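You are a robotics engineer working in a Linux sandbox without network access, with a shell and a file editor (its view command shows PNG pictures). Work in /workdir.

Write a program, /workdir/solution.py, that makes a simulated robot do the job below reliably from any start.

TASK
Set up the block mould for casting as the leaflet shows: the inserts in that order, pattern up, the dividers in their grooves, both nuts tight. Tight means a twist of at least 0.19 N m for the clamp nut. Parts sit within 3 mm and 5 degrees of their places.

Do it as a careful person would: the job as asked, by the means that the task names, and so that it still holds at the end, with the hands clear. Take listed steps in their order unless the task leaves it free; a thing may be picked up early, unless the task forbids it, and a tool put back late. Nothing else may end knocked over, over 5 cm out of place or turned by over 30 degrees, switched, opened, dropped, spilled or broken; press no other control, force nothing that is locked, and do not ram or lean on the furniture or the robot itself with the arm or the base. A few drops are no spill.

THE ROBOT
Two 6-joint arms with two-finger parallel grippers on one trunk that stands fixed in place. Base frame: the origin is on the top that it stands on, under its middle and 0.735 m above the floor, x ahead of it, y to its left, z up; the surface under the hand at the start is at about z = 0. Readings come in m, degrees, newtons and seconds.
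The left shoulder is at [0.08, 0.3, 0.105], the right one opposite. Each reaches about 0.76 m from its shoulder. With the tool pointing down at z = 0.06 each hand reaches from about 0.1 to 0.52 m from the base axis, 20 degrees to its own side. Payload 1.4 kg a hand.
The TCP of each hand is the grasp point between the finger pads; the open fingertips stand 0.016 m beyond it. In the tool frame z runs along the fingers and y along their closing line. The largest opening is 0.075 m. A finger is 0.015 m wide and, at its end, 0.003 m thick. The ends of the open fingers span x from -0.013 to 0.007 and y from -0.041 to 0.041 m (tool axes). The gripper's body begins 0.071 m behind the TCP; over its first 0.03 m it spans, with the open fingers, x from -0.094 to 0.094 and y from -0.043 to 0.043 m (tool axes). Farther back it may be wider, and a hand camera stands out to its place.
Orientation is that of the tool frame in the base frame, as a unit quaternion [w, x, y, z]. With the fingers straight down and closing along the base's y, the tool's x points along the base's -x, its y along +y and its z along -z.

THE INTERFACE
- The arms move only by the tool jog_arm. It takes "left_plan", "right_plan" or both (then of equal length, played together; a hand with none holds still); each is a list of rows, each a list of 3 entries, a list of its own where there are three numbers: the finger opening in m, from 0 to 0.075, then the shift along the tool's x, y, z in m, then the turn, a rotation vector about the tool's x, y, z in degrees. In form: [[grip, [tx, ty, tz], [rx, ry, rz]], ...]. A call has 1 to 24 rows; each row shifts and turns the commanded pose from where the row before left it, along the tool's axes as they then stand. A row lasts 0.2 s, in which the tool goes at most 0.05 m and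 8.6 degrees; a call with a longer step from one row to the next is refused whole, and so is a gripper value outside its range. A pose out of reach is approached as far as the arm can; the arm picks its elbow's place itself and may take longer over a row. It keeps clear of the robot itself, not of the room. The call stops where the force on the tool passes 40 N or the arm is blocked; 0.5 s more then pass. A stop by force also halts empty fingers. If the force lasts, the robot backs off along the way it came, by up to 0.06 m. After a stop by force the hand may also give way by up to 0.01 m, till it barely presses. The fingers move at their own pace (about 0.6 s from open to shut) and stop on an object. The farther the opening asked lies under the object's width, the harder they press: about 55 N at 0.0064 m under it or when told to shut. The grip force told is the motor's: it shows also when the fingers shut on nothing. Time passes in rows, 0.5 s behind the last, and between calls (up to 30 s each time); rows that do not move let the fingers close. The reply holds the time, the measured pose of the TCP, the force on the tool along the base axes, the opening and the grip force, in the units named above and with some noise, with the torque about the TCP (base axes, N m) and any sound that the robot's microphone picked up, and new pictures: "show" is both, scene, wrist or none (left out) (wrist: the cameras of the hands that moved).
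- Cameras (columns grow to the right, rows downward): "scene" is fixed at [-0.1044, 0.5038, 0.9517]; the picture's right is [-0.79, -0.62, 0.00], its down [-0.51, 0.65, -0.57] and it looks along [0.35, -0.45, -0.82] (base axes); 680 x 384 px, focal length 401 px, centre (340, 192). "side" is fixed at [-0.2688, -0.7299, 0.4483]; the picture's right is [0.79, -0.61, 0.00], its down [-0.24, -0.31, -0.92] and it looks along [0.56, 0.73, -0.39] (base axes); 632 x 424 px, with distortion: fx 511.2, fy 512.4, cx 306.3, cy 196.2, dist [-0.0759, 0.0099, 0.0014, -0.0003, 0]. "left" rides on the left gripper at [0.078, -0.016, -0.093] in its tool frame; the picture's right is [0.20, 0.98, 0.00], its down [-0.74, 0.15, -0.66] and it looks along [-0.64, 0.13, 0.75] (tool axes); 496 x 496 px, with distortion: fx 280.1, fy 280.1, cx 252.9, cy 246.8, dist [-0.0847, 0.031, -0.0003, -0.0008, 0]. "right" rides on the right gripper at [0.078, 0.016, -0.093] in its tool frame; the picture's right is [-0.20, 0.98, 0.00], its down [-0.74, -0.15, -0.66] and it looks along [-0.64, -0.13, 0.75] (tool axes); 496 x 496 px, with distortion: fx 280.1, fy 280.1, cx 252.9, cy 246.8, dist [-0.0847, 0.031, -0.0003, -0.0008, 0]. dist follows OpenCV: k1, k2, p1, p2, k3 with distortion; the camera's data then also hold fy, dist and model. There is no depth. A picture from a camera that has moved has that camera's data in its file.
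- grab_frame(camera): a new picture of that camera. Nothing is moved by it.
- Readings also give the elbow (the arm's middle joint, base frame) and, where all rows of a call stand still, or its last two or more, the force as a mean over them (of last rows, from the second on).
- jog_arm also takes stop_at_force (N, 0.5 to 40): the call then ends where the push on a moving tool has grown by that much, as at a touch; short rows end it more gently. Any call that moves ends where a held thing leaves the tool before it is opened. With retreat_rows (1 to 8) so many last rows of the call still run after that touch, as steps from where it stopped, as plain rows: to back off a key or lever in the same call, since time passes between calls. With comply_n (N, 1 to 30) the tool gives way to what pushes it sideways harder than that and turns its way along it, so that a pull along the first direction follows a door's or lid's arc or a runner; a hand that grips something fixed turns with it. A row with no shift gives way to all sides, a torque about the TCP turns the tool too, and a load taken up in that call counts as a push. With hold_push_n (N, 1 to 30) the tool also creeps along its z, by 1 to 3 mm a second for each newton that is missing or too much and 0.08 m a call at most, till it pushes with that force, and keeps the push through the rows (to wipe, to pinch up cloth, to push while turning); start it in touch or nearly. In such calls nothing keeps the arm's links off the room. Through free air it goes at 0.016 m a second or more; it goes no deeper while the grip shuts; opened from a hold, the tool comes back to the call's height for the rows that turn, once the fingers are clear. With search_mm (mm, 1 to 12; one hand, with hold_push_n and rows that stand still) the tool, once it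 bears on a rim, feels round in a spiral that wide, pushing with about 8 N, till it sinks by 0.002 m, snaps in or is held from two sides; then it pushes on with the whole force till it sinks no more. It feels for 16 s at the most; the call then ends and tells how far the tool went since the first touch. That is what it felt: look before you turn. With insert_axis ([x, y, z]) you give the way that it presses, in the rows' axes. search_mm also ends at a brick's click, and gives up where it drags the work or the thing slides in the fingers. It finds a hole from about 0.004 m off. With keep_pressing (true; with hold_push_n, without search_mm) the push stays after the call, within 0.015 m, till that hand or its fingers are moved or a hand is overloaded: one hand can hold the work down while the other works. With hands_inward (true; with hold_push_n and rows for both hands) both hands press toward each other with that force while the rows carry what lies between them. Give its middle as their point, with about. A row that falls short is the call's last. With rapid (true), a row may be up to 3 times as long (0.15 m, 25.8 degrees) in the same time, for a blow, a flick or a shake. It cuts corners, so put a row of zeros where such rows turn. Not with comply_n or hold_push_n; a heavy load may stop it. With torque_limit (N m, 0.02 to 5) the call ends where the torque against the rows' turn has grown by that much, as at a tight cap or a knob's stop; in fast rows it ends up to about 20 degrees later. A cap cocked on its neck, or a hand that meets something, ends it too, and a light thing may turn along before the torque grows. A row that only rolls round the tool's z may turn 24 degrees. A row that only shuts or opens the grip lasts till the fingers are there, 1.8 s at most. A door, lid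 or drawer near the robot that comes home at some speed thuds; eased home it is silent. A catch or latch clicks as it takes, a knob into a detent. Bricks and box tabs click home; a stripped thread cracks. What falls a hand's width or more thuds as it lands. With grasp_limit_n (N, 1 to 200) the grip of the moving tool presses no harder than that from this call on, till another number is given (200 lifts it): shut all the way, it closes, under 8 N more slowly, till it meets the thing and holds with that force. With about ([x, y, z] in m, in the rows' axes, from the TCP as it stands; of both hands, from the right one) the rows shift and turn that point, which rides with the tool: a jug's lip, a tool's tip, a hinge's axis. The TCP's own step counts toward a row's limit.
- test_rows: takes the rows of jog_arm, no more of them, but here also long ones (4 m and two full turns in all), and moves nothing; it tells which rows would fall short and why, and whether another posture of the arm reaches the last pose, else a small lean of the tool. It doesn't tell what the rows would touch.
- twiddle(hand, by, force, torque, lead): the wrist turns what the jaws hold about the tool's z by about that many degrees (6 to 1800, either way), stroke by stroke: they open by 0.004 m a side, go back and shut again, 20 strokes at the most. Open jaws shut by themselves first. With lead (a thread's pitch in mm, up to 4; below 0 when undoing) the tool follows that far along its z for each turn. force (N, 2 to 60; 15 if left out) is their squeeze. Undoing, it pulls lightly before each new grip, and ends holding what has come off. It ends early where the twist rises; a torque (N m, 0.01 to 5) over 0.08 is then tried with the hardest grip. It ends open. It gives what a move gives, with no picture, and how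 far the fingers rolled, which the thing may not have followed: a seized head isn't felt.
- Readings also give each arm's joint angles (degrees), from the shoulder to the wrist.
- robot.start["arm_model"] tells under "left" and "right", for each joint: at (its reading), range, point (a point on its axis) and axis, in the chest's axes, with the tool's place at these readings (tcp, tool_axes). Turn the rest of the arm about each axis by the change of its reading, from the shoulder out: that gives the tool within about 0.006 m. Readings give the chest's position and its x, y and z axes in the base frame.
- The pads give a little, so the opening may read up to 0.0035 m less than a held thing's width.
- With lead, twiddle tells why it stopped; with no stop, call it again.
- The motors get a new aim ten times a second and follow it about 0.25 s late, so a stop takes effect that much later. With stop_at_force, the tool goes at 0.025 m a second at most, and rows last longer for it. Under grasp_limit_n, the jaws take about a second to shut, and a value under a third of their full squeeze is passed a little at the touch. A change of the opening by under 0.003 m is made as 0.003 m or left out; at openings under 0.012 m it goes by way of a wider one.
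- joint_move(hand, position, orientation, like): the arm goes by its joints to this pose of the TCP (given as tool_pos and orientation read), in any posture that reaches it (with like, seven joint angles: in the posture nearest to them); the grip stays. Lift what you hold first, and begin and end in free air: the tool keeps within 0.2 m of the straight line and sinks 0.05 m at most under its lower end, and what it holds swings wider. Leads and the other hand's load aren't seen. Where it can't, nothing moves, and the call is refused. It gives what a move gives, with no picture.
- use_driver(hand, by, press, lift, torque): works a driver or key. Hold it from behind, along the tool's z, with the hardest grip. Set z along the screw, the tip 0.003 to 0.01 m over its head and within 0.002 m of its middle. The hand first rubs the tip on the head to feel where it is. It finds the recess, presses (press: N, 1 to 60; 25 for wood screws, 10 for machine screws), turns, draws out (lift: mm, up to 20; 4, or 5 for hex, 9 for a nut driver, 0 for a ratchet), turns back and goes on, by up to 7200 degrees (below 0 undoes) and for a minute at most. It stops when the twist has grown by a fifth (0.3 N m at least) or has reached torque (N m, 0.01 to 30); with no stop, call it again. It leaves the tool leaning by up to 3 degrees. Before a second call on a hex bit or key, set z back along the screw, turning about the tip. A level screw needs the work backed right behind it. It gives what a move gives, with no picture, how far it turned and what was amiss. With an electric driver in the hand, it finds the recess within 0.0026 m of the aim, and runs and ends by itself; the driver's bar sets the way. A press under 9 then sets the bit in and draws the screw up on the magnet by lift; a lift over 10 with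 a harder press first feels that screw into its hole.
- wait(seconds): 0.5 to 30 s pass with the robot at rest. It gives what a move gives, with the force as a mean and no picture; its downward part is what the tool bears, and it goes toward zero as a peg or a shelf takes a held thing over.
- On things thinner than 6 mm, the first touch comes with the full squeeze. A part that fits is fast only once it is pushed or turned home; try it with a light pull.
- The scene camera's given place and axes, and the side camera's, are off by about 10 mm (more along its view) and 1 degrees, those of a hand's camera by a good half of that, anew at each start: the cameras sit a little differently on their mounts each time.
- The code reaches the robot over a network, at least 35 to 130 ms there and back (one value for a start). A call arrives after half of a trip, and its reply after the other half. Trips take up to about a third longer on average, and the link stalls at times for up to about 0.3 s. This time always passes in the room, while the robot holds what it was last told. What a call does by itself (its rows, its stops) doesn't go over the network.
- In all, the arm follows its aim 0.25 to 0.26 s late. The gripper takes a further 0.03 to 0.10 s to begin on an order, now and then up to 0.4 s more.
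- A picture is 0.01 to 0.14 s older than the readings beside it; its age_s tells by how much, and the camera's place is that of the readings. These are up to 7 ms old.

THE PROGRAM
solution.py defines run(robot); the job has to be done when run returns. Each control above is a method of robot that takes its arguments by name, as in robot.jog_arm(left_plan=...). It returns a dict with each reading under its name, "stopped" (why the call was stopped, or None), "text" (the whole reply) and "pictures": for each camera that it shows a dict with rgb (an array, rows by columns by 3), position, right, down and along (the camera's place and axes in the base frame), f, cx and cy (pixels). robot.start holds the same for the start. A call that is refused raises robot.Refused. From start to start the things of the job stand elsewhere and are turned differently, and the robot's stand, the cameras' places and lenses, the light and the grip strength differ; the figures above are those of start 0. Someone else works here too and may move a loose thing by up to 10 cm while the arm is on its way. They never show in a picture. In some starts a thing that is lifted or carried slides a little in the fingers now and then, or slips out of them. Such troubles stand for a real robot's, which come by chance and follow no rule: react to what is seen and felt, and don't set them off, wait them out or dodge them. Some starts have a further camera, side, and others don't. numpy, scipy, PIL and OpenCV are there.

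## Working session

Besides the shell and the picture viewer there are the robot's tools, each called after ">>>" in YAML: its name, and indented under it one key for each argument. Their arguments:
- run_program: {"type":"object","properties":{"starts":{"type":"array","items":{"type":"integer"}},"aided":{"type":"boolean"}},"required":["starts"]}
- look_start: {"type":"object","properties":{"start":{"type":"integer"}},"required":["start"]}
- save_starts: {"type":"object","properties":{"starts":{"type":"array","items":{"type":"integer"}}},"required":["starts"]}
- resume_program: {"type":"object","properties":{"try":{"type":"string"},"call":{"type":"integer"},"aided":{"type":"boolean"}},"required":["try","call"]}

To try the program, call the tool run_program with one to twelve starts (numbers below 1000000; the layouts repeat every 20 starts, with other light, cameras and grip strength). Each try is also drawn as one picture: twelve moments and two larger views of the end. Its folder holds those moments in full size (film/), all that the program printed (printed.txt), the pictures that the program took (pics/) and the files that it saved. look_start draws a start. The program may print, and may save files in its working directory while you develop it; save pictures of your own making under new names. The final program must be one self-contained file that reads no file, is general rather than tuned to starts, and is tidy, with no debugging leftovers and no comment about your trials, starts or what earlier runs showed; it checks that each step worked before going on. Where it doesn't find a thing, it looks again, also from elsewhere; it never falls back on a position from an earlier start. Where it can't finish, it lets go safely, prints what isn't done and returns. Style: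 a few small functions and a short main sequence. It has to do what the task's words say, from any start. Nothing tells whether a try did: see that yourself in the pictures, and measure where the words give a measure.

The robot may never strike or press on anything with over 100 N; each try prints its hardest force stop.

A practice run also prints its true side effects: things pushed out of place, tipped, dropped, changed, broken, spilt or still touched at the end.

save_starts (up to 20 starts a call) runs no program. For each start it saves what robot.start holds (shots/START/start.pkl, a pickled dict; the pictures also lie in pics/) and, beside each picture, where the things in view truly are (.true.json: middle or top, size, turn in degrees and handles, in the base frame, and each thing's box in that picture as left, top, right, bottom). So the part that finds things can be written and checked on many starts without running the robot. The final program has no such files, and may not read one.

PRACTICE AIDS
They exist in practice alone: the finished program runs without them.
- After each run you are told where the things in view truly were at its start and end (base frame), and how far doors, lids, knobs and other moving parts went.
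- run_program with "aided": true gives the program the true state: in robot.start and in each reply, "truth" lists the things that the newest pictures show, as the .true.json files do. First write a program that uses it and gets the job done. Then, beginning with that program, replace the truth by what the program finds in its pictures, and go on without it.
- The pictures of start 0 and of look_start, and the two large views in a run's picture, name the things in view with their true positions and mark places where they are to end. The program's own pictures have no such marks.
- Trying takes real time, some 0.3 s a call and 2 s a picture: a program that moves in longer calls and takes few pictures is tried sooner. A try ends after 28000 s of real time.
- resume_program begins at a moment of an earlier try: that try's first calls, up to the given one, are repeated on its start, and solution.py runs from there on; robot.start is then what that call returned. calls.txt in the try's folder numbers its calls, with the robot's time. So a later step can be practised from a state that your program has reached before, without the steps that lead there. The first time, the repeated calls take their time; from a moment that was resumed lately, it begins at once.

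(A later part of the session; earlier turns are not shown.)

View /workdir/v/a.png

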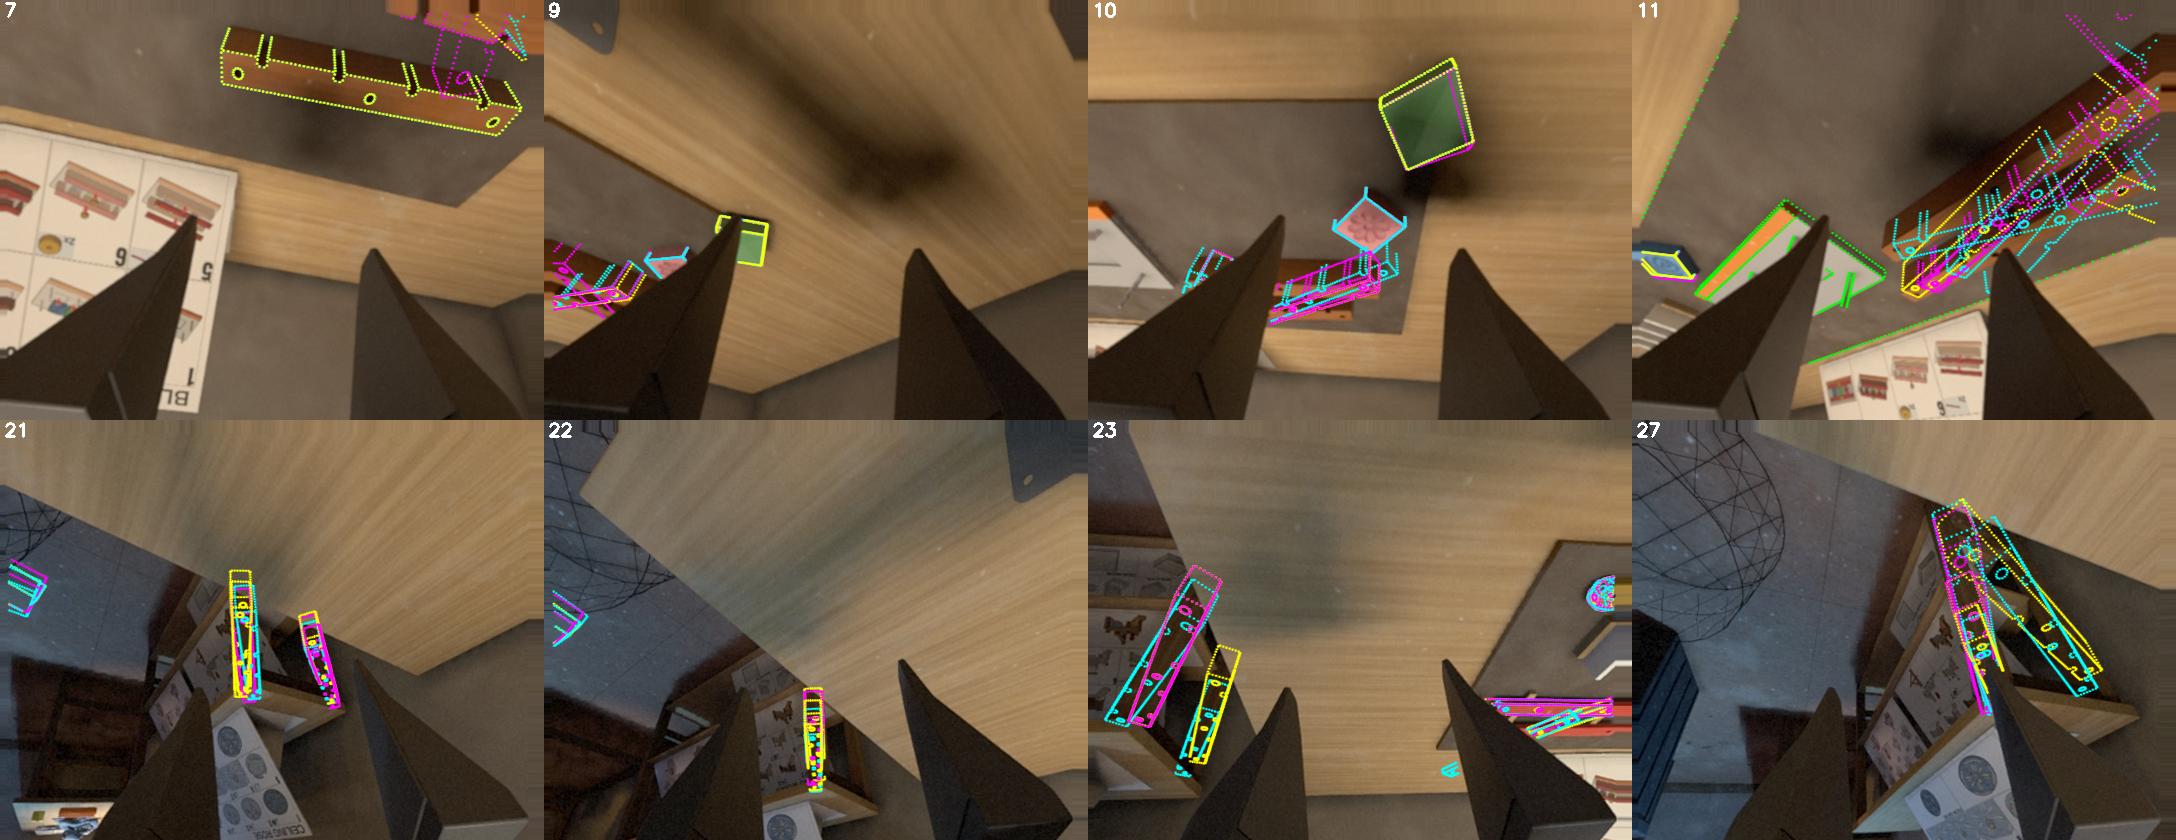

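```bash
cd /workdir && grep -B8 -A3 'TROUBLE' runs/033_start100/log.txt | cut -c1-150 | grep -v ' v[0-9]* '; grep -B10 'TROUBLE a pose' runs/033_start104/log.txt | cut -c1-170| grep -v ' v[0-9]* [a-z]* n'; grep RETRY runs/033_*/log.txt | cut -c10-; grep -h wrench runs/033_*/log.txt | awk '{print NF-1, $(NF-2), $(NF-1), $NF}' | tr '\n' ';'
```

```text
   settle 1.38 [-0.79  0.45 -1.01  0.08  0.03  0.09] lag [ 0.03 -0.24 -0.21  0.19  0.05  0.11]
  closed 46.7 18.8 [-1.09 -0.   -0.68 -0.   -0.03 -0.  ]
  travel left 6 clear -17 [-62.15  15.95 100.94  57.99   5.16  28.67]
TROUBLE the way is not clear TRUE [ 0.9 -0.6 -0.4] tilt 12 dyaw 0.0
  travel left 1 clear 19 [-77.96  24.81  89.69  63.42 -18.46 -76.22]
   down 0 [ 1.12 -2.15 12.48  0.37 -0.07 -0.23] [-0.3, -0.7, 0.1]
   down 0 [ 1.52 -1.04  7.26  0.26  0.15 -0.1 ] [0.0, -0.2, -0.6]
   held fit 0.89 0.73 v72 b0/2 1 [ 0.64 -0.01  0.52 -0.2  -2.59 -0.11] TRUE [-0.1 -0.2  1.5] tilt 2 dyaw 0.3
  off [-0.23  0.32  2.46  1.61  0.43 -0.31] 1.793250362215603
   settle 3.63 [-1.24  1.35 -7.41  0.87  0.6   0.01] lag [-0.05 -0.   -0.96  0.35 -0.09 -0.03]
   settle 1.39 [-0.7  -0.96  1.81 -0.03 -0.01 -0.08] lag [ 0.   -0.42  0.01 -0.2  -0.08 -0.02]
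   held fit 0.89 0.89 v73 b0/2 1 [ 0.72 -0.01  0.48 -0.18 -2.57 -0.08] TRUE [0.3 0.2 2.2] tilt 0 dyaw 0.0
  off [-0.83  0.21  1.82  0.05  0.24 -0.01] 1.0312811847587604
TROUBLE a pose is out of reach TRUE [0.3 0.2 2.2] tilt 0 dyaw 0.0
start104/log.txt:RETRY divider TRUE [ 3.   3.  38.5] tilt 3 dyaw -1.0
start106/log.txt:RETRY flower insert TRUE [0. 0. 0.] tilt 1 dyaw 0.0
start106/log.txt:RETRY ring insert TRUE [-3. -1.  5.] tilt 1 dyaw 0.0
start106/log.txt:RETRY divider TRUE [ 4.   2.  39.5] tilt 2 dyaw -1.0
start107/log.txt:RETRY nut TRUE [ 1.  -2.  11.5] tilt 5
start107/log.txt:RETRY nut TRUE [ 1.  -3.  11.5] tilt 3
start107/log.txt:RETRY nut TRUE [ 2.   3.  12.5] tilt 7
start109/log.txt:RETRY ring insert TRUE [1. 0. 3.] tilt 0 dyaw 0.0
start112/log.txt:RETRY divider TRUE [ 4.   2.  39.5] tilt 3 dyaw 1.0
start112/log.txt:RETRY nut TRUE [ 1.  -2.  11.5] tilt 4
start115/log.txt:RETRY clamp bar TRUE [ 4.   1.  19.5] tilt 2 dyaw 0.0
start119/log.txt:RETRY flower insert TRUE [-3. -2.  5.] tilt 1 dyaw 0.0
start119/log.txt:RETRY rail TRUE [ 5.  -1.  59.5] tilt 1 dyaw 1.0
17 0.45 0.43 0.52];21 0.28 0.34 0.36];5 0.44 0.44 0.49];14 0.39 0.37 0.52];13 0.4 0.5 ];15 0.44 0.47 0.58];21 -0.05 0.05 0.15];6 0.48 0.5 ];16 0.43 0.48 0.57];20 0.24 0.22 0.25];7 0.44 0.45 0.52];12 0.4 0.43 0.49];20 0.4 0.37 0.49];21 0.42 0.32 0.39];5 0.45 0.43 0.58];12 0.44 0.46 0.49];13 0.36 0.5 ];13 0.44 0.48 0.54];15 0.38 0.37 0.59];21 0.38 0.34 0.42];3 [0.2 0.42 0.54];21 0.03 -0.11 0.05];5 0.47 0.48 0.49];21 0.35 0.47 0.49];21 0.29 0.28 0.28];8 0.39 0.41 0.49];18 0.41 0.45 0.51];21 0.03 0.01 0.05];18 0.47 0.45 0.51];14 0.43 0.45 0.51];
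```

```bash
cd /workdir && wc -l src/*.py && cat src/f_search.py
```

```text
   85 src/a_core.py
   96 src/b_shapes.py
   34 src/c_links.py
  157 src/c_parts.py
  229 src/d_view.py
  197 src/e_arm.py
  161 src/f_cell.py
  222 src/f_search.py
  121 src/g_plan.py
  298 src/h_act.py
   75 src/i_nut.py
  133 src/z_main.py
 1808 total


# ---------------------------------------------------------------- finding the mould and the loose parts

SURVEY = ([(swing, 0.34, 0.22, 0, 22) for swing in (-45, 0, 45)]
          + [(swing, 0.24, 0.16, -75, 10) for swing in (100, 60, 20, -20, -55)])
OTHER_VIEWS = ([(swing, 0.3, 0.15, 0, 10) for swing in (70, 25, -20, -60)]
               + [(swing, 0.26, 0.15, 80, 10) for swing in (-85, -50, -10, 30, 70)])
FLOORS = np.r_[PLATE_TOP + np.array([48, 40, 14, 0]) * MM, BOARD_TOP, 0.0]


def patches(mask):
    """The pixels of each connected patch, the largest first."""
    count, labels = cv2.connectedComponents(cv2.morphologyEx(np.uint8(mask), cv2.MORPH_OPEN, np.ones((3, 3))))
    return sorted((np.argwhere(labels == label)[:, ::-1] for label in range(1, count)), key=len, reverse=True)


def plate_in(view, mould):
    """The pose of the mould's base plate, found by its orange strip, or None."""
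    matches = []
    for pixels in patches(cv2.morphologyEx(view.tint(BROWN), cv2.MORPH_CLOSE, np.ones((5, 5))) * view.free)[:5]:
        middle, sides, yaw = cv2.minAreaRect(np.float32(view.points_at(pixels, PLATE_TOP)[:, :2]))
        if not (0.17 < max(sides) < 0.35 and min(sides) < 0.11 and norm(middle - view.eye[:2]) < 0.5):
            continue
        for side in np.array([0, 180]) + 90 * (sides[0] > sides[1]):
            guess = shift(*middle, PLATE_TOP) @ turn("z", yaw + side) @ shift(74 * MM - min(sides) / 2)
            for doubt in (spread(8, 8, 20, 3, 3, 3), spread(4, 4, 8, 1.5, 1.5, 1.5)):
                match = Match(view, mould.at(guess), place_of(guess) @ inv(place_of(view.camera)) @ view.camera, doubt)
                guess = match.motion @ guess
            DEV.match(view, "plate", match, mould.at(guess), Shape())  #dev
            matches.append((match.share * min(1, match.count / 200), guess))
    fit, pose = max(matches, key=lambda entry: entry[0], default=(0, None))
    return pose if fit > 0.65 else None


def go_and_look(cell, arm, joints):
    """A picture from a posture, or None where the arm cannot get there."""
    try:
        if arm.margin(joints) < 0:
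            return None
        arm.grip, arm.fix = WIDE_OPEN, np.eye(4)
        travel(cell, arm, joints)
    except Trouble:
        return None
    arm.mount_known = arm.mount_known or arm.find_mount()
    return cell.look(arm)


def views_of(cell, arm, point, ways):
    """For each distance and choice of yaws, the joints for the best view of a point."""
    for distance, yaws in ways:
        yield from itertools.islice(viewpoints(cell, arm, np.asarray(point), distance, yaws), 1)


def sight_plate(cell, arm):
    """Looks over the table till a picture shows the base plate."""
    aims, mould = ([], PLATE) if cell.plate is None else ([cell.plate[:3, 3]], cell.mould().at(inv(cell.plate)))
    aims += [(x, y * arm.outward, 0) for x in (0.33, 0.45, 0.22) for y in (0.08, -0.08, 0.24)]
    for aim in aims:
        for joints in views_of(cell, arm, aim, [(0.33, (0, 20, -20)), (0.3, (40, -40))]):
            view = go_and_look(cell, arm, joints)
            seen = view and (cell.plate if view.located else plate_in(view, mould))
            if seen is not None:
                return view, seen
    raise Trouble("the mould base was not found")


def nearest_arm(cell, point):
    """The arm to look at a point with; the one at work is favoured."""
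    return min(cell.arms, key=lambda arm: norm(point[:2] - arm.stand) - 0.15 * (arm is cell.working))


def level(pose):
    return shift(*pose[:2, 3], PLATE_TOP) @ turn("z", yaw_of(pose[:, 0]))


def find_mould_again(cell):
    """Follows the mould if it has been moved."""
    motion = level(sight_plate(cell, nearest_arm(cell, cell.plate[:3, 3]))[1]) @ inv(cell.plate)
    DEV.log("MOULD", to_step(inv(cell.plate) @ motion @ cell.plate) * U)  #dev
    cell.plate = motion @ cell.plate
    for part in cell.parts:
        part.pose = motion @ part.pose if part.placed else part.pose


def take_bearings(cell, arm):
    """Looks at the base plate from several sides to learn the arm's errors and the colour of grey."""
    view, seen = sight_plate(cell, arm)
    if cell.plate is None:
        cell.board = cell.plate = level(seen)
    arm.sightings = []
    arm.learn(cell.plate @ inv(seen) @ view.camera)
    bare = carry(seen, np.array([(55, y, 0) for y in range(-110, 111, 10)]) * MM)
    arm.grey = arm.grey + np.clip(np.median(look_up(view.chroma, view.pixels(bare)), 0), -0.08, 0.08)
    ways = [(0.26, (0, 20, -20)), (0.24, (55, 35, 20)), (0.19, (0, 20, -20)), (0.24, (-55, -35, -20))]
    for joints in views_of(cell, arm, cell.plate[:3, 3], ways):
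        go_and_look(cell, arm, joints)
    DEV.log("BEARINGS", arm.side, len(arm.sightings), arm.mount_known, arm.errors[:6], arm.errors[12:] * 1e3, arm.grey)  #dev


def guesses(view, kind, rest, tint, middle):
    """For a way in which the part can lie, and each quarter turn, the pose that best fills a patch of its colour."""
    random = np.random.default_rng(0)
    soft = cv2.GaussianBlur(tint, None, 1.5)
    dots = kind.shape.dots[random.permutation(len(kind.shape.dots))[:60]]
    found = []
    for quarter in QUARTERS:
        best = np.array([[*middle[:2], quarter]])
        for width in (1, 0.4, 0.15):
            tries = np.resize(best, (400, 3)) + width * random.uniform(-1, 1, (400, 3)) * [kind.length / 3, kind.length / 3, 45]
            poses = shift(*tries.T[:2], middle[2]) @ turn("z", tries[:, 2]) @ rest
            score = look_up(soft, view.pixels(carry(poses, dots))).mean(1)
            best = tries[np.argsort(-score)[:5]]
        found.append((score.max(), poses[score.argmax()]))
    top = max(score for score, _ in found)
    return [pose for score, pose in found if score > max(0.4, top - 0.15)]


def right_way_round(cell, kind, pose):
    """A rail on its side looks the same from both ends; it is taken to point as it did before it fell."""
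    if kind is RAIL and tilt_of(pose) > 45 and pose[:3, 1] @ cell.upset.get(kind.name, pose)[:3, 1] < 0:
        return pose @ kind.middle @ turn("x", 180) @ inv(kind.middle)
    return pose


def in_plain_sight(cell, view, kind, pose):
    """Whether a part that is known only by its paleness is hardly hidden, and is not a piece of the leaflet."""
    dots = carry(shift(z=7 * MM) @ pose, kind.shape.dots)
    return view.shows(dots, cell.fixture()).mean() > 0.75 and carry(inv(cell.board), dots)[:, 0].max() < 0.225


def best_fit(cell, view, kind, tint, pixels):
    """The pose of a part that best explains a patch of its colour, and its fit."""
    hiders, size = cell.fixture().bare(), np.sort(kind.size)
    spots = view.points_at(pixels.mean(0), FLOORS[:, None] + kind.middle[2, 3]) - kind.middle[2, 3] * UP
    spot = next(iter(spots[hiders.distance(spots - MM * UP) < 0]), spots[-1])
    distance, behind_board = norm(spot - view.eye), (inv(cell.board) @ shift(*spot))[0, 3] > 0.24
    if len(pixels) * (distance / view.focal) ** 2 < 0.2 * size[0] * size[2] or distance > 0.5 or behind_board:
        return None, 0
    yaw, pale = 25 if kind is NUT else 10, None if kind.colours else view.pale()
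    doubts = [(1.5, 1.5, 2.5)] if kind.length > 0.1 else [(2, 2, yaw), (8, 8, yaw)]
    poses = [pose for rest in kind.rests + kind.falls * (kind.name in cell.upset) for pose in guesses(view, kind, rest, tint, spot)]
    fits = [measure(view, kind, pose, spread(3, 3, 3, *angles), hiders, tint=pale) for pose, angles in zip(poses, itertools.cycle(doubts))]
    return max(fits, key=lambda entry: merit(view, kind, *entry, hiders), default=(None, 0))


def by_colour(cell, view, kind):
    """The loose parts of a kind that a picture shows, as (pose, fit). Where things of like colour are, it cannot tell."""
    tint, alike = (view.tint(kind.colours), STRIP) if kind.colours else (view.pale(), PLATE)
    telling = view.free & ~view.covered_by(carry(cell.plate, alike.dots[alike.dots[:, 2] < MM]), 3)
    for part in cell.parts:
        if part.kind is kind and not kind.colours:
            telling &= ~view.covered_by(part.shape.dots, 4)
    tint = np.where(telling, tint, np.float32(0.45))
    for _ in range(6):
        for pixels in patches(tint == 1)[:1]:
            pose, fit = best_fit(cell, view, kind, tint, pixels)
            if fit > 0.45 and (kind.colours or fit > 0.7 and in_plain_sight(cell, view, kind, pose)):
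                tint[view.covered_by(carry(pose, kind.shape.dots), 3)] = 0
                yield right_way_round(cell, kind, pose), fit
            else:
                tint[tuple(pixels.T[::-1])] = 0


def in_rack(cell, view, kind):
    """The dividers that a picture shows in the slots of the rack or where one was set down, as (pose, fit)."""
    slots = np.array([*cell.board @ shift(RACK_X * MM, np.multiply(RACK_Y, MM), -12 * MM), *cell.stands])
    for index, slot in enumerate(slots):
        if norm(slot[:3, 3] - view.eye) < 0.45 and look_up(view.free, view.pixels(carry(slot, kind.shape.dots))).mean() > 0.9:
            others = sum((kind.shape.bare().at(other) for other in np.delete(slots, index, 0)), cell.fixture().bare())
            yield measure(view, kind, slot, spread(5, 5, 2, 1, 1, 1.5), others)


def take_in(cell, view, kind):
    """Adds what a picture shows to the known parts; of two sightings of one part the better stays."""
    finders = [by_colour] if kind.colours else [in_rack] + [by_colour] * (kind.name in cell.upset)
    for pose, fit in itertools.chain(*(finder(cell, view, kind) for finder in finders)):
        seen = Part(kind, pose, fit - 0.5 * norm(pose[:3, 3] - view.eye))
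        doubts = sum(norm(seen.middle - middle) < 25 * MM for other, middle in cell.doubted if other == kind.name)
        least = 0.45 + 0.06 * doubts if kind.colours else 0.6 + 0.12 * doubts
        if fit < max(least, 0.72 + 0.06 * doubts if cell.mould().distance(seen.middle) < 10 * MM else 0):
            continue
        same = [part for part in cell.parts if part.kind is kind and part.shape.distance(seen.middle) < 14 * MM]
        DEV.log("  seen v%d" % view.n, kind.name, "%.2f %.2f" % (fit, seen.fit), "tilt %.0f" % tilt_of(pose), len(same), DEV.true(seen))  #dev
        if all(not part.placed and part.fit < seen.fit for part in same):
            cell.parts = [part for part in cell.parts if part not in same] + [seen]
    for part in sorted(cell.spare(kind), key=lambda part: part.fit)[:max(0, -cell.missing(kind))]:
        cell.parts.remove(part)


def survey(cell, arm, kinds, stops):
    for joints in stops:
        view = go_and_look(cell, arm, joints)
        for kind in kinds if view else ():
            take_in(cell, view, kind)


def search(cell, kind, near=None):
    """Looks for the missing parts of a kind: round a point first, then everywhere."""
    arms, stops = cell.arms, []
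    if near is not None:
        arm, ways = nearest_arm(cell, near), [(0.26, (0, 25, -25)), (0.26, (60, 40, 80)), (0.26, (-60, -40, -80))]
        arms, stops = sorted(arms, key=lambda other: other is not arm), [(arm, joints) for joints in views_of(cell, arm, near, ways)]
    for arm in arms:
        postures = [arm.solve(around(arm, *stop)) for stop in SURVEY + OTHER_VIEWS]
        if near is not None:
            postures.sort(key=lambda joints: norm(carry(arm.pose_at(joints), np.array([[-0.02, 0, 0.17]])) - near))
        stops += [(arm, joints) for joints in postures]
    for arm, joints in stops:
        if cell.missing(kind):
            survey(cell, arm, [kind], [joints])
    if not cell.spare(kind) and cell.doubted:
        cell.doubted = []
        search(cell, kind, near)
    if not cell.spare(kind):
        raise Trouble("no %s was found" % kind.name)


def find_again(cell, part):
    cell.parts = [other for other in cell.parts if other is not part]
    cell.upset[part.kind.name] = part.pose
    search(cell, part.kind, part.middle)
```

```bash
cd /workdir && cat src/f_cell.py
```

```text
# ---------------------------------------------------------------- the workplace

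class Part:
    def __init__(self, kind, pose, fit=0.0):
        self.kind, self.pose, self.fit, self.placed = kind, pose, fit, False

    @property
    def shape(self):
        return self.kind.shape.at(self.pose)

    @property
    def middle(self):
        return (self.pose @ self.kind.middle)[:3, 3]


class Cell:
    """The two arms and all that is known of the things before them."""

    def __init__(self, robot):
        self.arms = [Arm(robot, side) for side in ("left", "right")]
        self.plate = self.board = self.working = self.hold = None
        self.parts, self.failures, self.doubted, self.stands, self.upset = [], [], [], [], {}
        DEV.cell = self  #dev

    def spare(self, kind):
        return [part for part in self.parts if part.kind is kind and not part.placed]

    def missing(self, kind):
        return kind.count - sum(part.kind is kind for part in self.parts)

    def mould(self):
        return sum((part.shape for part in self.parts if part.placed), PLATE.at(self.plate))

    def fixture(self):
        """What the cameras take their bearings from. Once work on the plate begins, it may shift on the board."""
        board = (SLAB + FITTINGS).at(self.board)
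        return self.mould() + (board.bare() if any(part.placed for part in self.parts) else board)

    def loose(self, without=None):
        return sum((part.shape.bare() for part in self.parts if part is not without and not part.placed), Shape())

    def hiders(self, without=None):
        return self.fixture().bare() + self.loose(without)

    def furniture(self):
        """The table, the robot's mast and feet, and the space behind the board where the leaflet stands."""
        mast = np.mean([arm.stand - arm.foot for arm in self.arms], 0)
        shape = box((-300, 1000), (-900, 1100), (-50, 0), 500).bare() + drum(*mast / MM, (0, 300), 50).bare()
        for arm in self.arms:
            shape += drum(*arm.stand / MM, (0, 120), 36).bare()
        if self.plate is not None:
            corners = [(x, y, z) for x, z in ((222, -21), (345, 260), (500, 260), (500, -21)) for y in (-310, 230)]
            shape += solid(corners, 100).at(self.board)
        return shape

    def sunk(self, kind, pose):
        """How deep a part at a pose would reach into the board or the table."""
        dots = carry(pose, kind.shape.dots)
        over_board = SLAB.distance(carry(inv(self.board), dots) * [1, 1, 0] - 16 * MM * UP) < -2 * MM
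        return max(0.0, (over_board * BOARD_TOP - dots[:, 2]).max())

    def obstacles(self, without=None):
        known = Shape() if self.plate is None else self.hiders(without)
        return self.furniture() + known

    def look(self, arm):
        """A picture; where it shows the mould well, the arm learns from it."""
        view = arm.picture()
        if self.plate is None or look_up(view.inside, view.pixels(carry(self.plate, PLATE.dots))).mean() < 0.3:
            return view
        for doubt in [spread(3, 3, 3, 1, 1, 1), spread(8, 8, 8, 2.5, 2.5, 2.5)][len(arm.sightings) < 3:]:
            match = Match(view, self.fixture(), arm.pose, doubt, self.loose())
            DEV.match(view, "fixture", match, self.fixture().at(match.motion), self.loose())  #dev
            if match.share > 0.5 and match.count > 80 and match.doubt[:3].max() < 1.5 * MM:
                view.move(inv(match.motion))
                arm.learn(view.camera)
                view.located = True
                break
        return view


def gap(shape, pose, obstacles):
    """The least distance between a shape at a pose and the obstacles."""
    near = obstacles.near(pose[:3, 3], norm(shape.dots, axis=1).max() + 0.03)
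    return min(near.distance(carry(pose, shape.dots)).min(), shape.distance(carry(inv(pose), near.dots)).min(initial=1))


def gap_along(shape, poses, obstacles):
    """The least gap on a way. A tight spot at its start does not count if the way leads out of it."""
    gaps = np.array([gap(shape, pose, obstacles) for pose in poses])
    leaving = np.logical_and.accumulate((gaps < 3 * MM) & (gaps > gaps[0] - 2 * MM))
    return gaps[-1] if leaving.all() else min(gaps[~leaving].min(), 3 * MM if leaving.any() else 1.0)


# ---------------------------------------------------------------- travelling

def raised(arm, joints, body, height):
    """The joints for the hand lifted till all of it is above a height; it leans back where it has to."""
    pose = arm.pose_at(joints)
    swing = place_of(pose) @ turn("z", joints[0])
    leaned = swing @ turn("y", -np.arange(0, 45, 3)) @ inv(swing) @ pose
    rise = np.maximum(height - carry(leaned, body.dots)[..., 2].min(1), 0)
    options = arm.solve(shift(z=rise) @ leaned)
    return next((option for option in options if arm.margin(option) > 0), joints)


def travel(cell, arm, goal, held=None):
    """Moves to the joints, over the things on the board where the direct way is not clear."""
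    if cell.working not in (None, arm):
        park(cell, cell.working)
    if cell.working is not arm:
        arm.command = None
    cell.working, body = arm, arm.body(max(arm.grip, arm.opening))
    if held:
        body += held.shape.bare().at(inv(arm.pose))
    obstacles, ways = cell.obstacles(held), []
    for height, drawn_in in ((-1, 0), (0.075, 0), (0.1, 0), (0.13, 0), (0.13, 25), (0.2, 25)):
        ends = [raised(arm, joints, body, height) for joints in (arm.joints, goal)]
        middle = np.clip(np.mean(ends, 0) + np.multiply(drawn_in, [0, -1, 0.6, 0, 0, 0]), LOWEST, HIGHEST)
        count = int(np.abs(ends[1] - ends[0]).max() / 5) + 2
        path = np.r_[np.linspace(ends[0], middle, count), np.linspace(middle, ends[1], count)[1:]]
        ways.append((gap_along(body, arm.pose_at(path), obstacles), ends, middle))
        if ways[-1][0] > 14 * MM:
            break
    clearance, ends, middle = max(reversed(ways), key=lambda way: way[0])
    DEV.log("  travel", arm.side, len(ways), "clear %.0f" % (clearance * 1e3), goal)  #dev
    carried = inv(arm.pose) @ held.pose if held else None
    done = clearance > 2 * MM
    done = done and (np.allclose(ends[0], arm.joints, atol=0.1) or arm.glide(arm.pose_at(ends[0]), step=20 * MM))
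    done = done and arm.follow([middle + arm.lag, ends[1] + arm.lag])
    done = done and (np.allclose(ends[1], goal, atol=0.1) or arm.glide(arm.pose_at(goal), step=15 * MM))
    if held:
        held.pose = arm.pose @ carried
    if not done:
        raise Trouble("the way is not clear")


def around(arm, swing, reach, height, yaw, pitch):
    """A hand pose by its bearing (outward is positive) and distance from the arm's foot."""
    return shift(*arm.stand) @ turn("z", swing * arm.outward) @ shift(reach, 0, height) @ hand_down(yaw * arm.outward, pitch)


def park(cell, arm):
    arm.fix = np.eye(4)
    travel(cell, arm, arm.solve(around(arm, 50, 0.25, 0.2, 0, 15)))
    cell.working = None


def viewpoints(cell, arm, point, distance, yaws=(0, 30, -30, 60, -60, 90, -90)):
    """Reachable joints, the best first, from which the camera has a point in the free half of its picture."""
    bearing = yaw_of(point[:2] - arm.stand)
    body, obstacles = arm.body(WIDE_OPEN), cell.obstacles()
    for pitch, ahead in ((5, 22), (15, 22), (25, 25), (35, 28)):
        for yaw in yaws:
            hand = hand_down(bearing + yaw, pitch)
            eye = point - distance * (hand @ turn("y", -ahead))[:3, 2]
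            pose = shift(*eye) @ hand @ inv(place_of(arm.plain_mount))
            if arm.margin(arm.solve(pose)) > 0 and gap(body, pose, obstacles) > 20 * MM:
                yield arm.solve(pose)
```

```bash
cd /workdir && cat src/z_main.py src/g_plan.py
```

```text
# ---------------------------------------------------------------- the job

STEPS = ([(kind, shift(0, y * MM, -4 * MM)) for kind, y in zip(INSERTS, POCKETS_Y)]
         + [(RAIL, turn("z", side) @ shift(POST_X * MM)) for side in (0, 180)]
         + [(DIVIDER, shift(0, y * MM)) for y in GROOVES_Y]
         + [(kind, shift(x * MM, 0, z * MM)) for kind, z in ((BAR, 40), (NUT, 48)) for x in (POST_X, -POST_X)])


def get_ready(cell):
    for arm in cell.arms:
        park(cell, arm)
    for arm in cell.arms:
        take_bearings(cell, arm)
        survey(cell, arm, KINDS, [arm.solve(around(arm, *stop)) for stop in SURVEY])
    for kind in KINDS:
        search(cell, kind)
    for part in sorted(cell.parts, key=lambda part: part.middle[1]):
        if part in cell.parts and part.fit < 0.76:
            arm = nearest_arm(cell, part.middle)
            survey(cell, arm, [part.kind], views_of(cell, arm, part.middle, [(0.23, (0, 30, -30, 60, -60))]))


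def free_hand(cell):
    """After trouble: puts back what is still held, opens the fingers and lifts the hand."""
    arm, hold, cell.hold = cell.working, cell.hold, None
    with contextlib.suppress(Trouble):
        if hold and hold.firm:
            hold.put_back()
    with contextlib.suppress(Trouble):
        if arm:
            arm.command, arm.lag = None, np.zeros(6)
            arm.set_grip(min(arm.opening + 10 * MM, WIDE_OPEN))
            arm.follow([raised(arm, arm.joints, arm.body(arm.grip), 0.11)])


def bring(cell, part, move, goal):
    """One attempt to seat a part or, where no grasp allows that, to move it to a better place."""
    DEV.log("PLAN", part.kind.name, move and (move.direct, move.arm.side, to_step(move.grasp) * U, to_step(move.target) * U))  #dev
    if move is None:
        raise Trouble("the %s cannot be reached" % part.kind.name)
    hold = pick(cell, move.arm, part, move.grasp)
    if hold and move.direct:
        seat(hold, goal, move.target)
        confirm(cell, move.arm, part, move.target)
    elif hold:
        hold.set_down(move.target)
        if part.kind is DIVIDER:
            cell.stands.append(part.pose)
        elif part.kind is NUT or tilt_of(move.target) > 10:
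            find_again(cell, part)


def dropped_in(cell, part, goal):
    """Looks whether a part that was lost over its place has come to sit in it."""
    middle = (goal @ part.kind.middle)[:3, 3]
    if norm((part.middle - middle)[:2]) < 15 * MM:
        arm = nearest_arm(cell, middle)
        for joints in views_of(cell, arm, middle, [(0.18, (0, 30, -30))]):
            with contextlib.suppress(Trouble):
                go_and_look(cell, arm, joints) and confirm(cell, arm, part, goal, least=0.55)
    return part.placed


def install(cell, kind, places):
    """Brings a part of a kind to the first of the places, and returns it."""
    for _ in range(15):
        if not cell.spare(kind):
            search(cell, kind)
        goals = cell.plate @ np.array(places)
        part, move = choose(cell, kind, goals)
        pose = part.pose
        cell.doubted.append((part.kind.name, part.middle))
        try:
            bring(cell, part, move, goals[0])
        except Trouble as trouble:
            DEV.log("TROUBLE", trouble, DEV.true(part))  #dev
            cell.failures += [(move.arm.side, pose @ move.grasp)] if move else []
            free_hand(cell)
            find_mould_again(cell)
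            if not (part.kind is kind and dropped_in(cell, part, goals[0])):
                find_again(cell, part)
        if part.placed:
            return part
    raise Trouble("the %s could not be placed" % kind.name)


def fasten(cell, nut, place):
    """Tightens a nut, and puts it on again if it has come off its stud."""
    for _ in range(3):
        nut.placed = False
        try:
            tighten(cell, nut, cell.plate @ place)
            nut.placed = True
            return
        except Trouble as trouble:
            DEV.log("TROUBLE", trouble, DEV.true(nut))  #dev
            free_hand(cell)
        find_mould_again(cell)
        if not dropped_in(cell, nut, cell.plate @ place):
            find_again(cell, nut)
            nut = install(cell, NUT, [place])
    raise Trouble("the nut could not be tightened")


def work(cell, done):
    """Seats the parts in their order and tightens the nuts; what is finished joins the list."""
    for index, (kind, _) in enumerate(STEPS):
        if index < len(done): continue  #dev
        done.append(install(cell, kind, [place for other, place in STEPS[index:] if other is kind]))
        DEV.save(cell, "%d %s" % (len(done), kind.name))  #dev
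    for nut, (_, place) in zip(done[-2:], STEPS[-2:]):
        fasten(cell, nut, place)
        done.append(nut)
        DEV.save(cell, "%d tight" % len(done))  #dev


def run(robot):
    cell, done = Cell(robot), []
    try:
        get_ready(cell)
        DEV.ready(cell)  #dev
        work(cell, done)
        print("The mould is set up.")
    except Exception as trouble:
        import traceback; DEV.log(traceback.format_exc())  #dev
        jobs = ["seating a " + kind.name for kind, _ in STEPS] + ["tightening a nut"] * 2
        print("Stopped: %s. Not done: %s." % (trouble, ", ".join(jobs[len(done):])))
        free_hand(cell)
    with contextlib.suppress(Trouble):
        if cell.working:
            park(cell, cell.working)


# ---------------------------------------------------------------- choosing a grasp

ROOM_TO_GRASP, ROOM_TO_RELEASE = 18 * MM, 2.5 * MM
DETOUR, SAME_GRASP = 12, spread(25, 25, 25, 20, 20, 20)
Move = collections.namedtuple("Move", "arm grasp target direct")
BULGES = np.array([(x, y, z) for x, z in ((-94, -60), (100, -100)) for y in (-40, 40)]) * MM


def grounded(cell, part):
    """The measured pose of a part, raised out of the table and the board where it has sunk in."""
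    return shift(z=max(0.0, cell.sunk(part.kind, part.pose) - MM)) @ part.pose


def strain(arm, poses, lift):
    """How hard hand poses, and the way straight up from them, are on the arm; infinite out of reach."""
    margin = np.minimum(arm.margin(arm.solve(poses)), arm.margin(arm.solve(shift(z=lift) @ poses)))
    off_the_floor = carry(poses, BULGES)[..., 2].min(-1) > 4 * MM
    return np.where((margin > 3) & off_the_floor, 6 / np.maximum(margin, 3), np.inf)


def crowding(arm, pose, opening, obstacles, least=0.3 * MM):
    """How near the hand comes to things at a pose and on the way down to it; infinite where it would touch."""
    body = arm.body(min(opening, WIDE_OPEN))
    room = min(gap(body, shift(z=height * MM) @ pose, obstacles) for height in (0, 12, 30))
    return np.inf if room < least else 3 * max(0.0, 1 - room / (7 * MM)) + 2 * max(0.0, -room / MM)


def taking(cell, kind, poses, wanted=True):
    """The cost of grasping a part at poses, by arm and grasp; infinite for those that are not wanted."""
    wanted = np.broadcast_to(wanted, (len(cell.arms), len(kind.grasps)))
    costs = np.full(poses.shape[:-2] + wanted.shape, np.inf)
    for a, arm in enumerate(cell.arms):
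        costs[..., a, wanted[a]] = strain(arm, poses[..., None, :, :] @ kind.grasps[wanted[a]], 40 * MM)
    return costs


def seating(cell, kind, goal):
    """The cost of holding a part at its goal, by twin of the goal, arm and grasp."""
    hands, awkward = goal @ kind.twins[:, None] @ kind.grasps, np.where(kind.awkward < TOO_AWKWARD, kind.awkward, np.inf)
    return np.stack([strain(arm, hands, kind.sink + 14 * MM) + awkward for arm in cell.arms], -2)


def mishaps(cell, arm, hand):
    """What it costs that a hand pose is close to the robot's body, or like one that failed before."""
    failed = sum(side == arm.side and norm(to_step(inv(other) @ hand) / SAME_GRASP) < 1 for side, other in cell.failures)
    return 4 * failed + (0 if arm.gets_to(hand, 6 * MM) else 4 if arm.gets_to(hand, -3 * MM) else np.inf)


def best_move(cell, part, costs, targets, least=0.3 * MM):
    """Of the cheapest carries (by target, arm and grasp), the one that also leaves the hand most room."""
    kind, best = part.kind, (np.inf, None, None, None)
    at_start, at_end, picks, tries = cell.obstacles(), cell.obstacles(part), {}, 0
    for t, a, g in zip(*np.unravel_index(np.argsort(costs, axis=None), costs.shape)):
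        if costs[t, a, g] + 0.7 >= best[0] or tries > 400:
            break
        arm, grasp, width = cell.arms[a], kind.grasps[g], kind.width(kind.grasps[g])
        if (a, g) not in picks:
            picks[a, g] = max(crowding(arm, part.pose @ grasp, width + ROOM_TO_GRASP, at_start, least),
                              crowding(arm, part.pose @ grasp, width, at_end, least))
            picks[a, g] += mishaps(cell, arm, part.pose @ grasp) if costs[t, a, g] + picks[a, g] < best[0] else 0
        cost = costs[t, a, g] + picks[a, g]
        if cost < best[0]:
            cost, tries = cost + crowding(arm, targets[t] @ grasp, width + ROOM_TO_RELEASE, at_end), tries + 1
        if cost < best[0] and arm.gets_to(targets[t] @ grasp, 6 * MM):
            best = cost, arm, grasp, targets[t]
    return best


def direct_move(cell, part, goal):
    return best_move(cell, part, taking(cell, part.kind, part.pose) + seating(cell, part.kind, goal), goal @ part.kind.twins)


def detour(cell, part, goal=None, away_from=None, least=0.3 * MM):
    """The best carry to a free place on the board from which a goal can be reached. A fallen part is righted."""
    kind, taken = part.kind, cell.loose(part) + PLATE.at(cell.plate) + FITTINGS.at(cell.board)
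    first, costs, targets = taking(cell, kind, part.pose), [], []
    last = np.broadcast_to(kind.awkward, first.shape) if goal is None else seating(cell, kind, goal).min(0)
    for x, y, yaw in itertools.product(range(-120, 161, 40), range(-360, 361, 60), range(0, 360, 30)):
        spot = cell.board @ shift(x * MM, y * MM, -12 * MM) @ turn("z", yaw)
        footprint = carry(spot, carry(kind.rests[0], kind.shape.dots[::3]) * [1, 1, 0])
        on_board = SLAB.distance(carry(inv(cell.board), footprint) - 4 * MM * UP).max() < 0
        out_of_the_way = away_from is None or norm(footprint - away_from.middle, axis=1).min() > 0.16
        if on_board and out_of_the_way and taken.distance(footprint + 4 * MM * UP).min() > 22 * MM:
            onward = (taking(cell, kind, spot @ kind.rests[0], last < np.inf) + last).min()
            for lean in kind.rightings if tilt_of(part.pose) > 30 else (0,):
                targets.append(spot @ kind.leaning(lean))
                there = taking(cell, kind, targets[-1], first < np.inf)
                costs.append(first + there + kind.awkward / 2 + onward + DETOUR * (abs(lean) == 90))
    return best_move(cell, part, np.reshape(costs, (-1,) + first.shape), targets, least)


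def plans(cell, parts, goal):
    """What can be done, the best first: seat a part, move it, move its nearest neighbour away, or squeeze past that."""
    askew = [part for part in parts if tilt_of(part.pose) > (52 if part.kind is NUT else 7)]
    yield from ((part, True, direct_move(cell, part, goal)) for part in parts if part not in askew)
    yield from ((part, False, detour(cell, part, goal)) for part in parts)
    yield from ((part, True, direct_move(cell, part, goal)) for part in askew)
    for part in parts:
        others = [other for other in cell.parts if other is not part and not other.placed]
        other = min(others, key=lambda other: norm(other.shape.dots - part.middle, axis=1).min(), default=None)
        if other and norm(other.shape.dots - part.middle, axis=1).min() < 0.12:
            other.pose = grounded(cell, other)
            yield other, False, detour(cell, other, away_from=part)
    yield from ((part, False, detour(cell, part, goal, least=-7 * MM)) for part in parts)


def choose(cell, kind, goals):
    """A part and a move for the first goal, leaving the other parts fit for the others. What lies on the mould goes first."""
    parts = cell.spare(kind)
    parts = [part for part in parts if PLATE.at(cell.plate).distance(part.middle * [1, 1, 0] + 15 * MM * UP) < 0] or parts
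    for part in parts:
        part.pose = grounded(cell, part)
    costs = [[min(DETOUR, (taking(cell, kind, part.pose) + seating(cell, kind, goal)).min()) for part in parts]
             for goal in goals[:len(parts)]]
    parts.insert(0, parts.pop(linear_sum_assignment(costs)[1][0]))
    for part, direct, (_, arm, grasp, target) in plans(cell, parts, goals[0]):
        if arm:
            return part, Move(arm, grasp, target, direct)
    return parts[0], None
```

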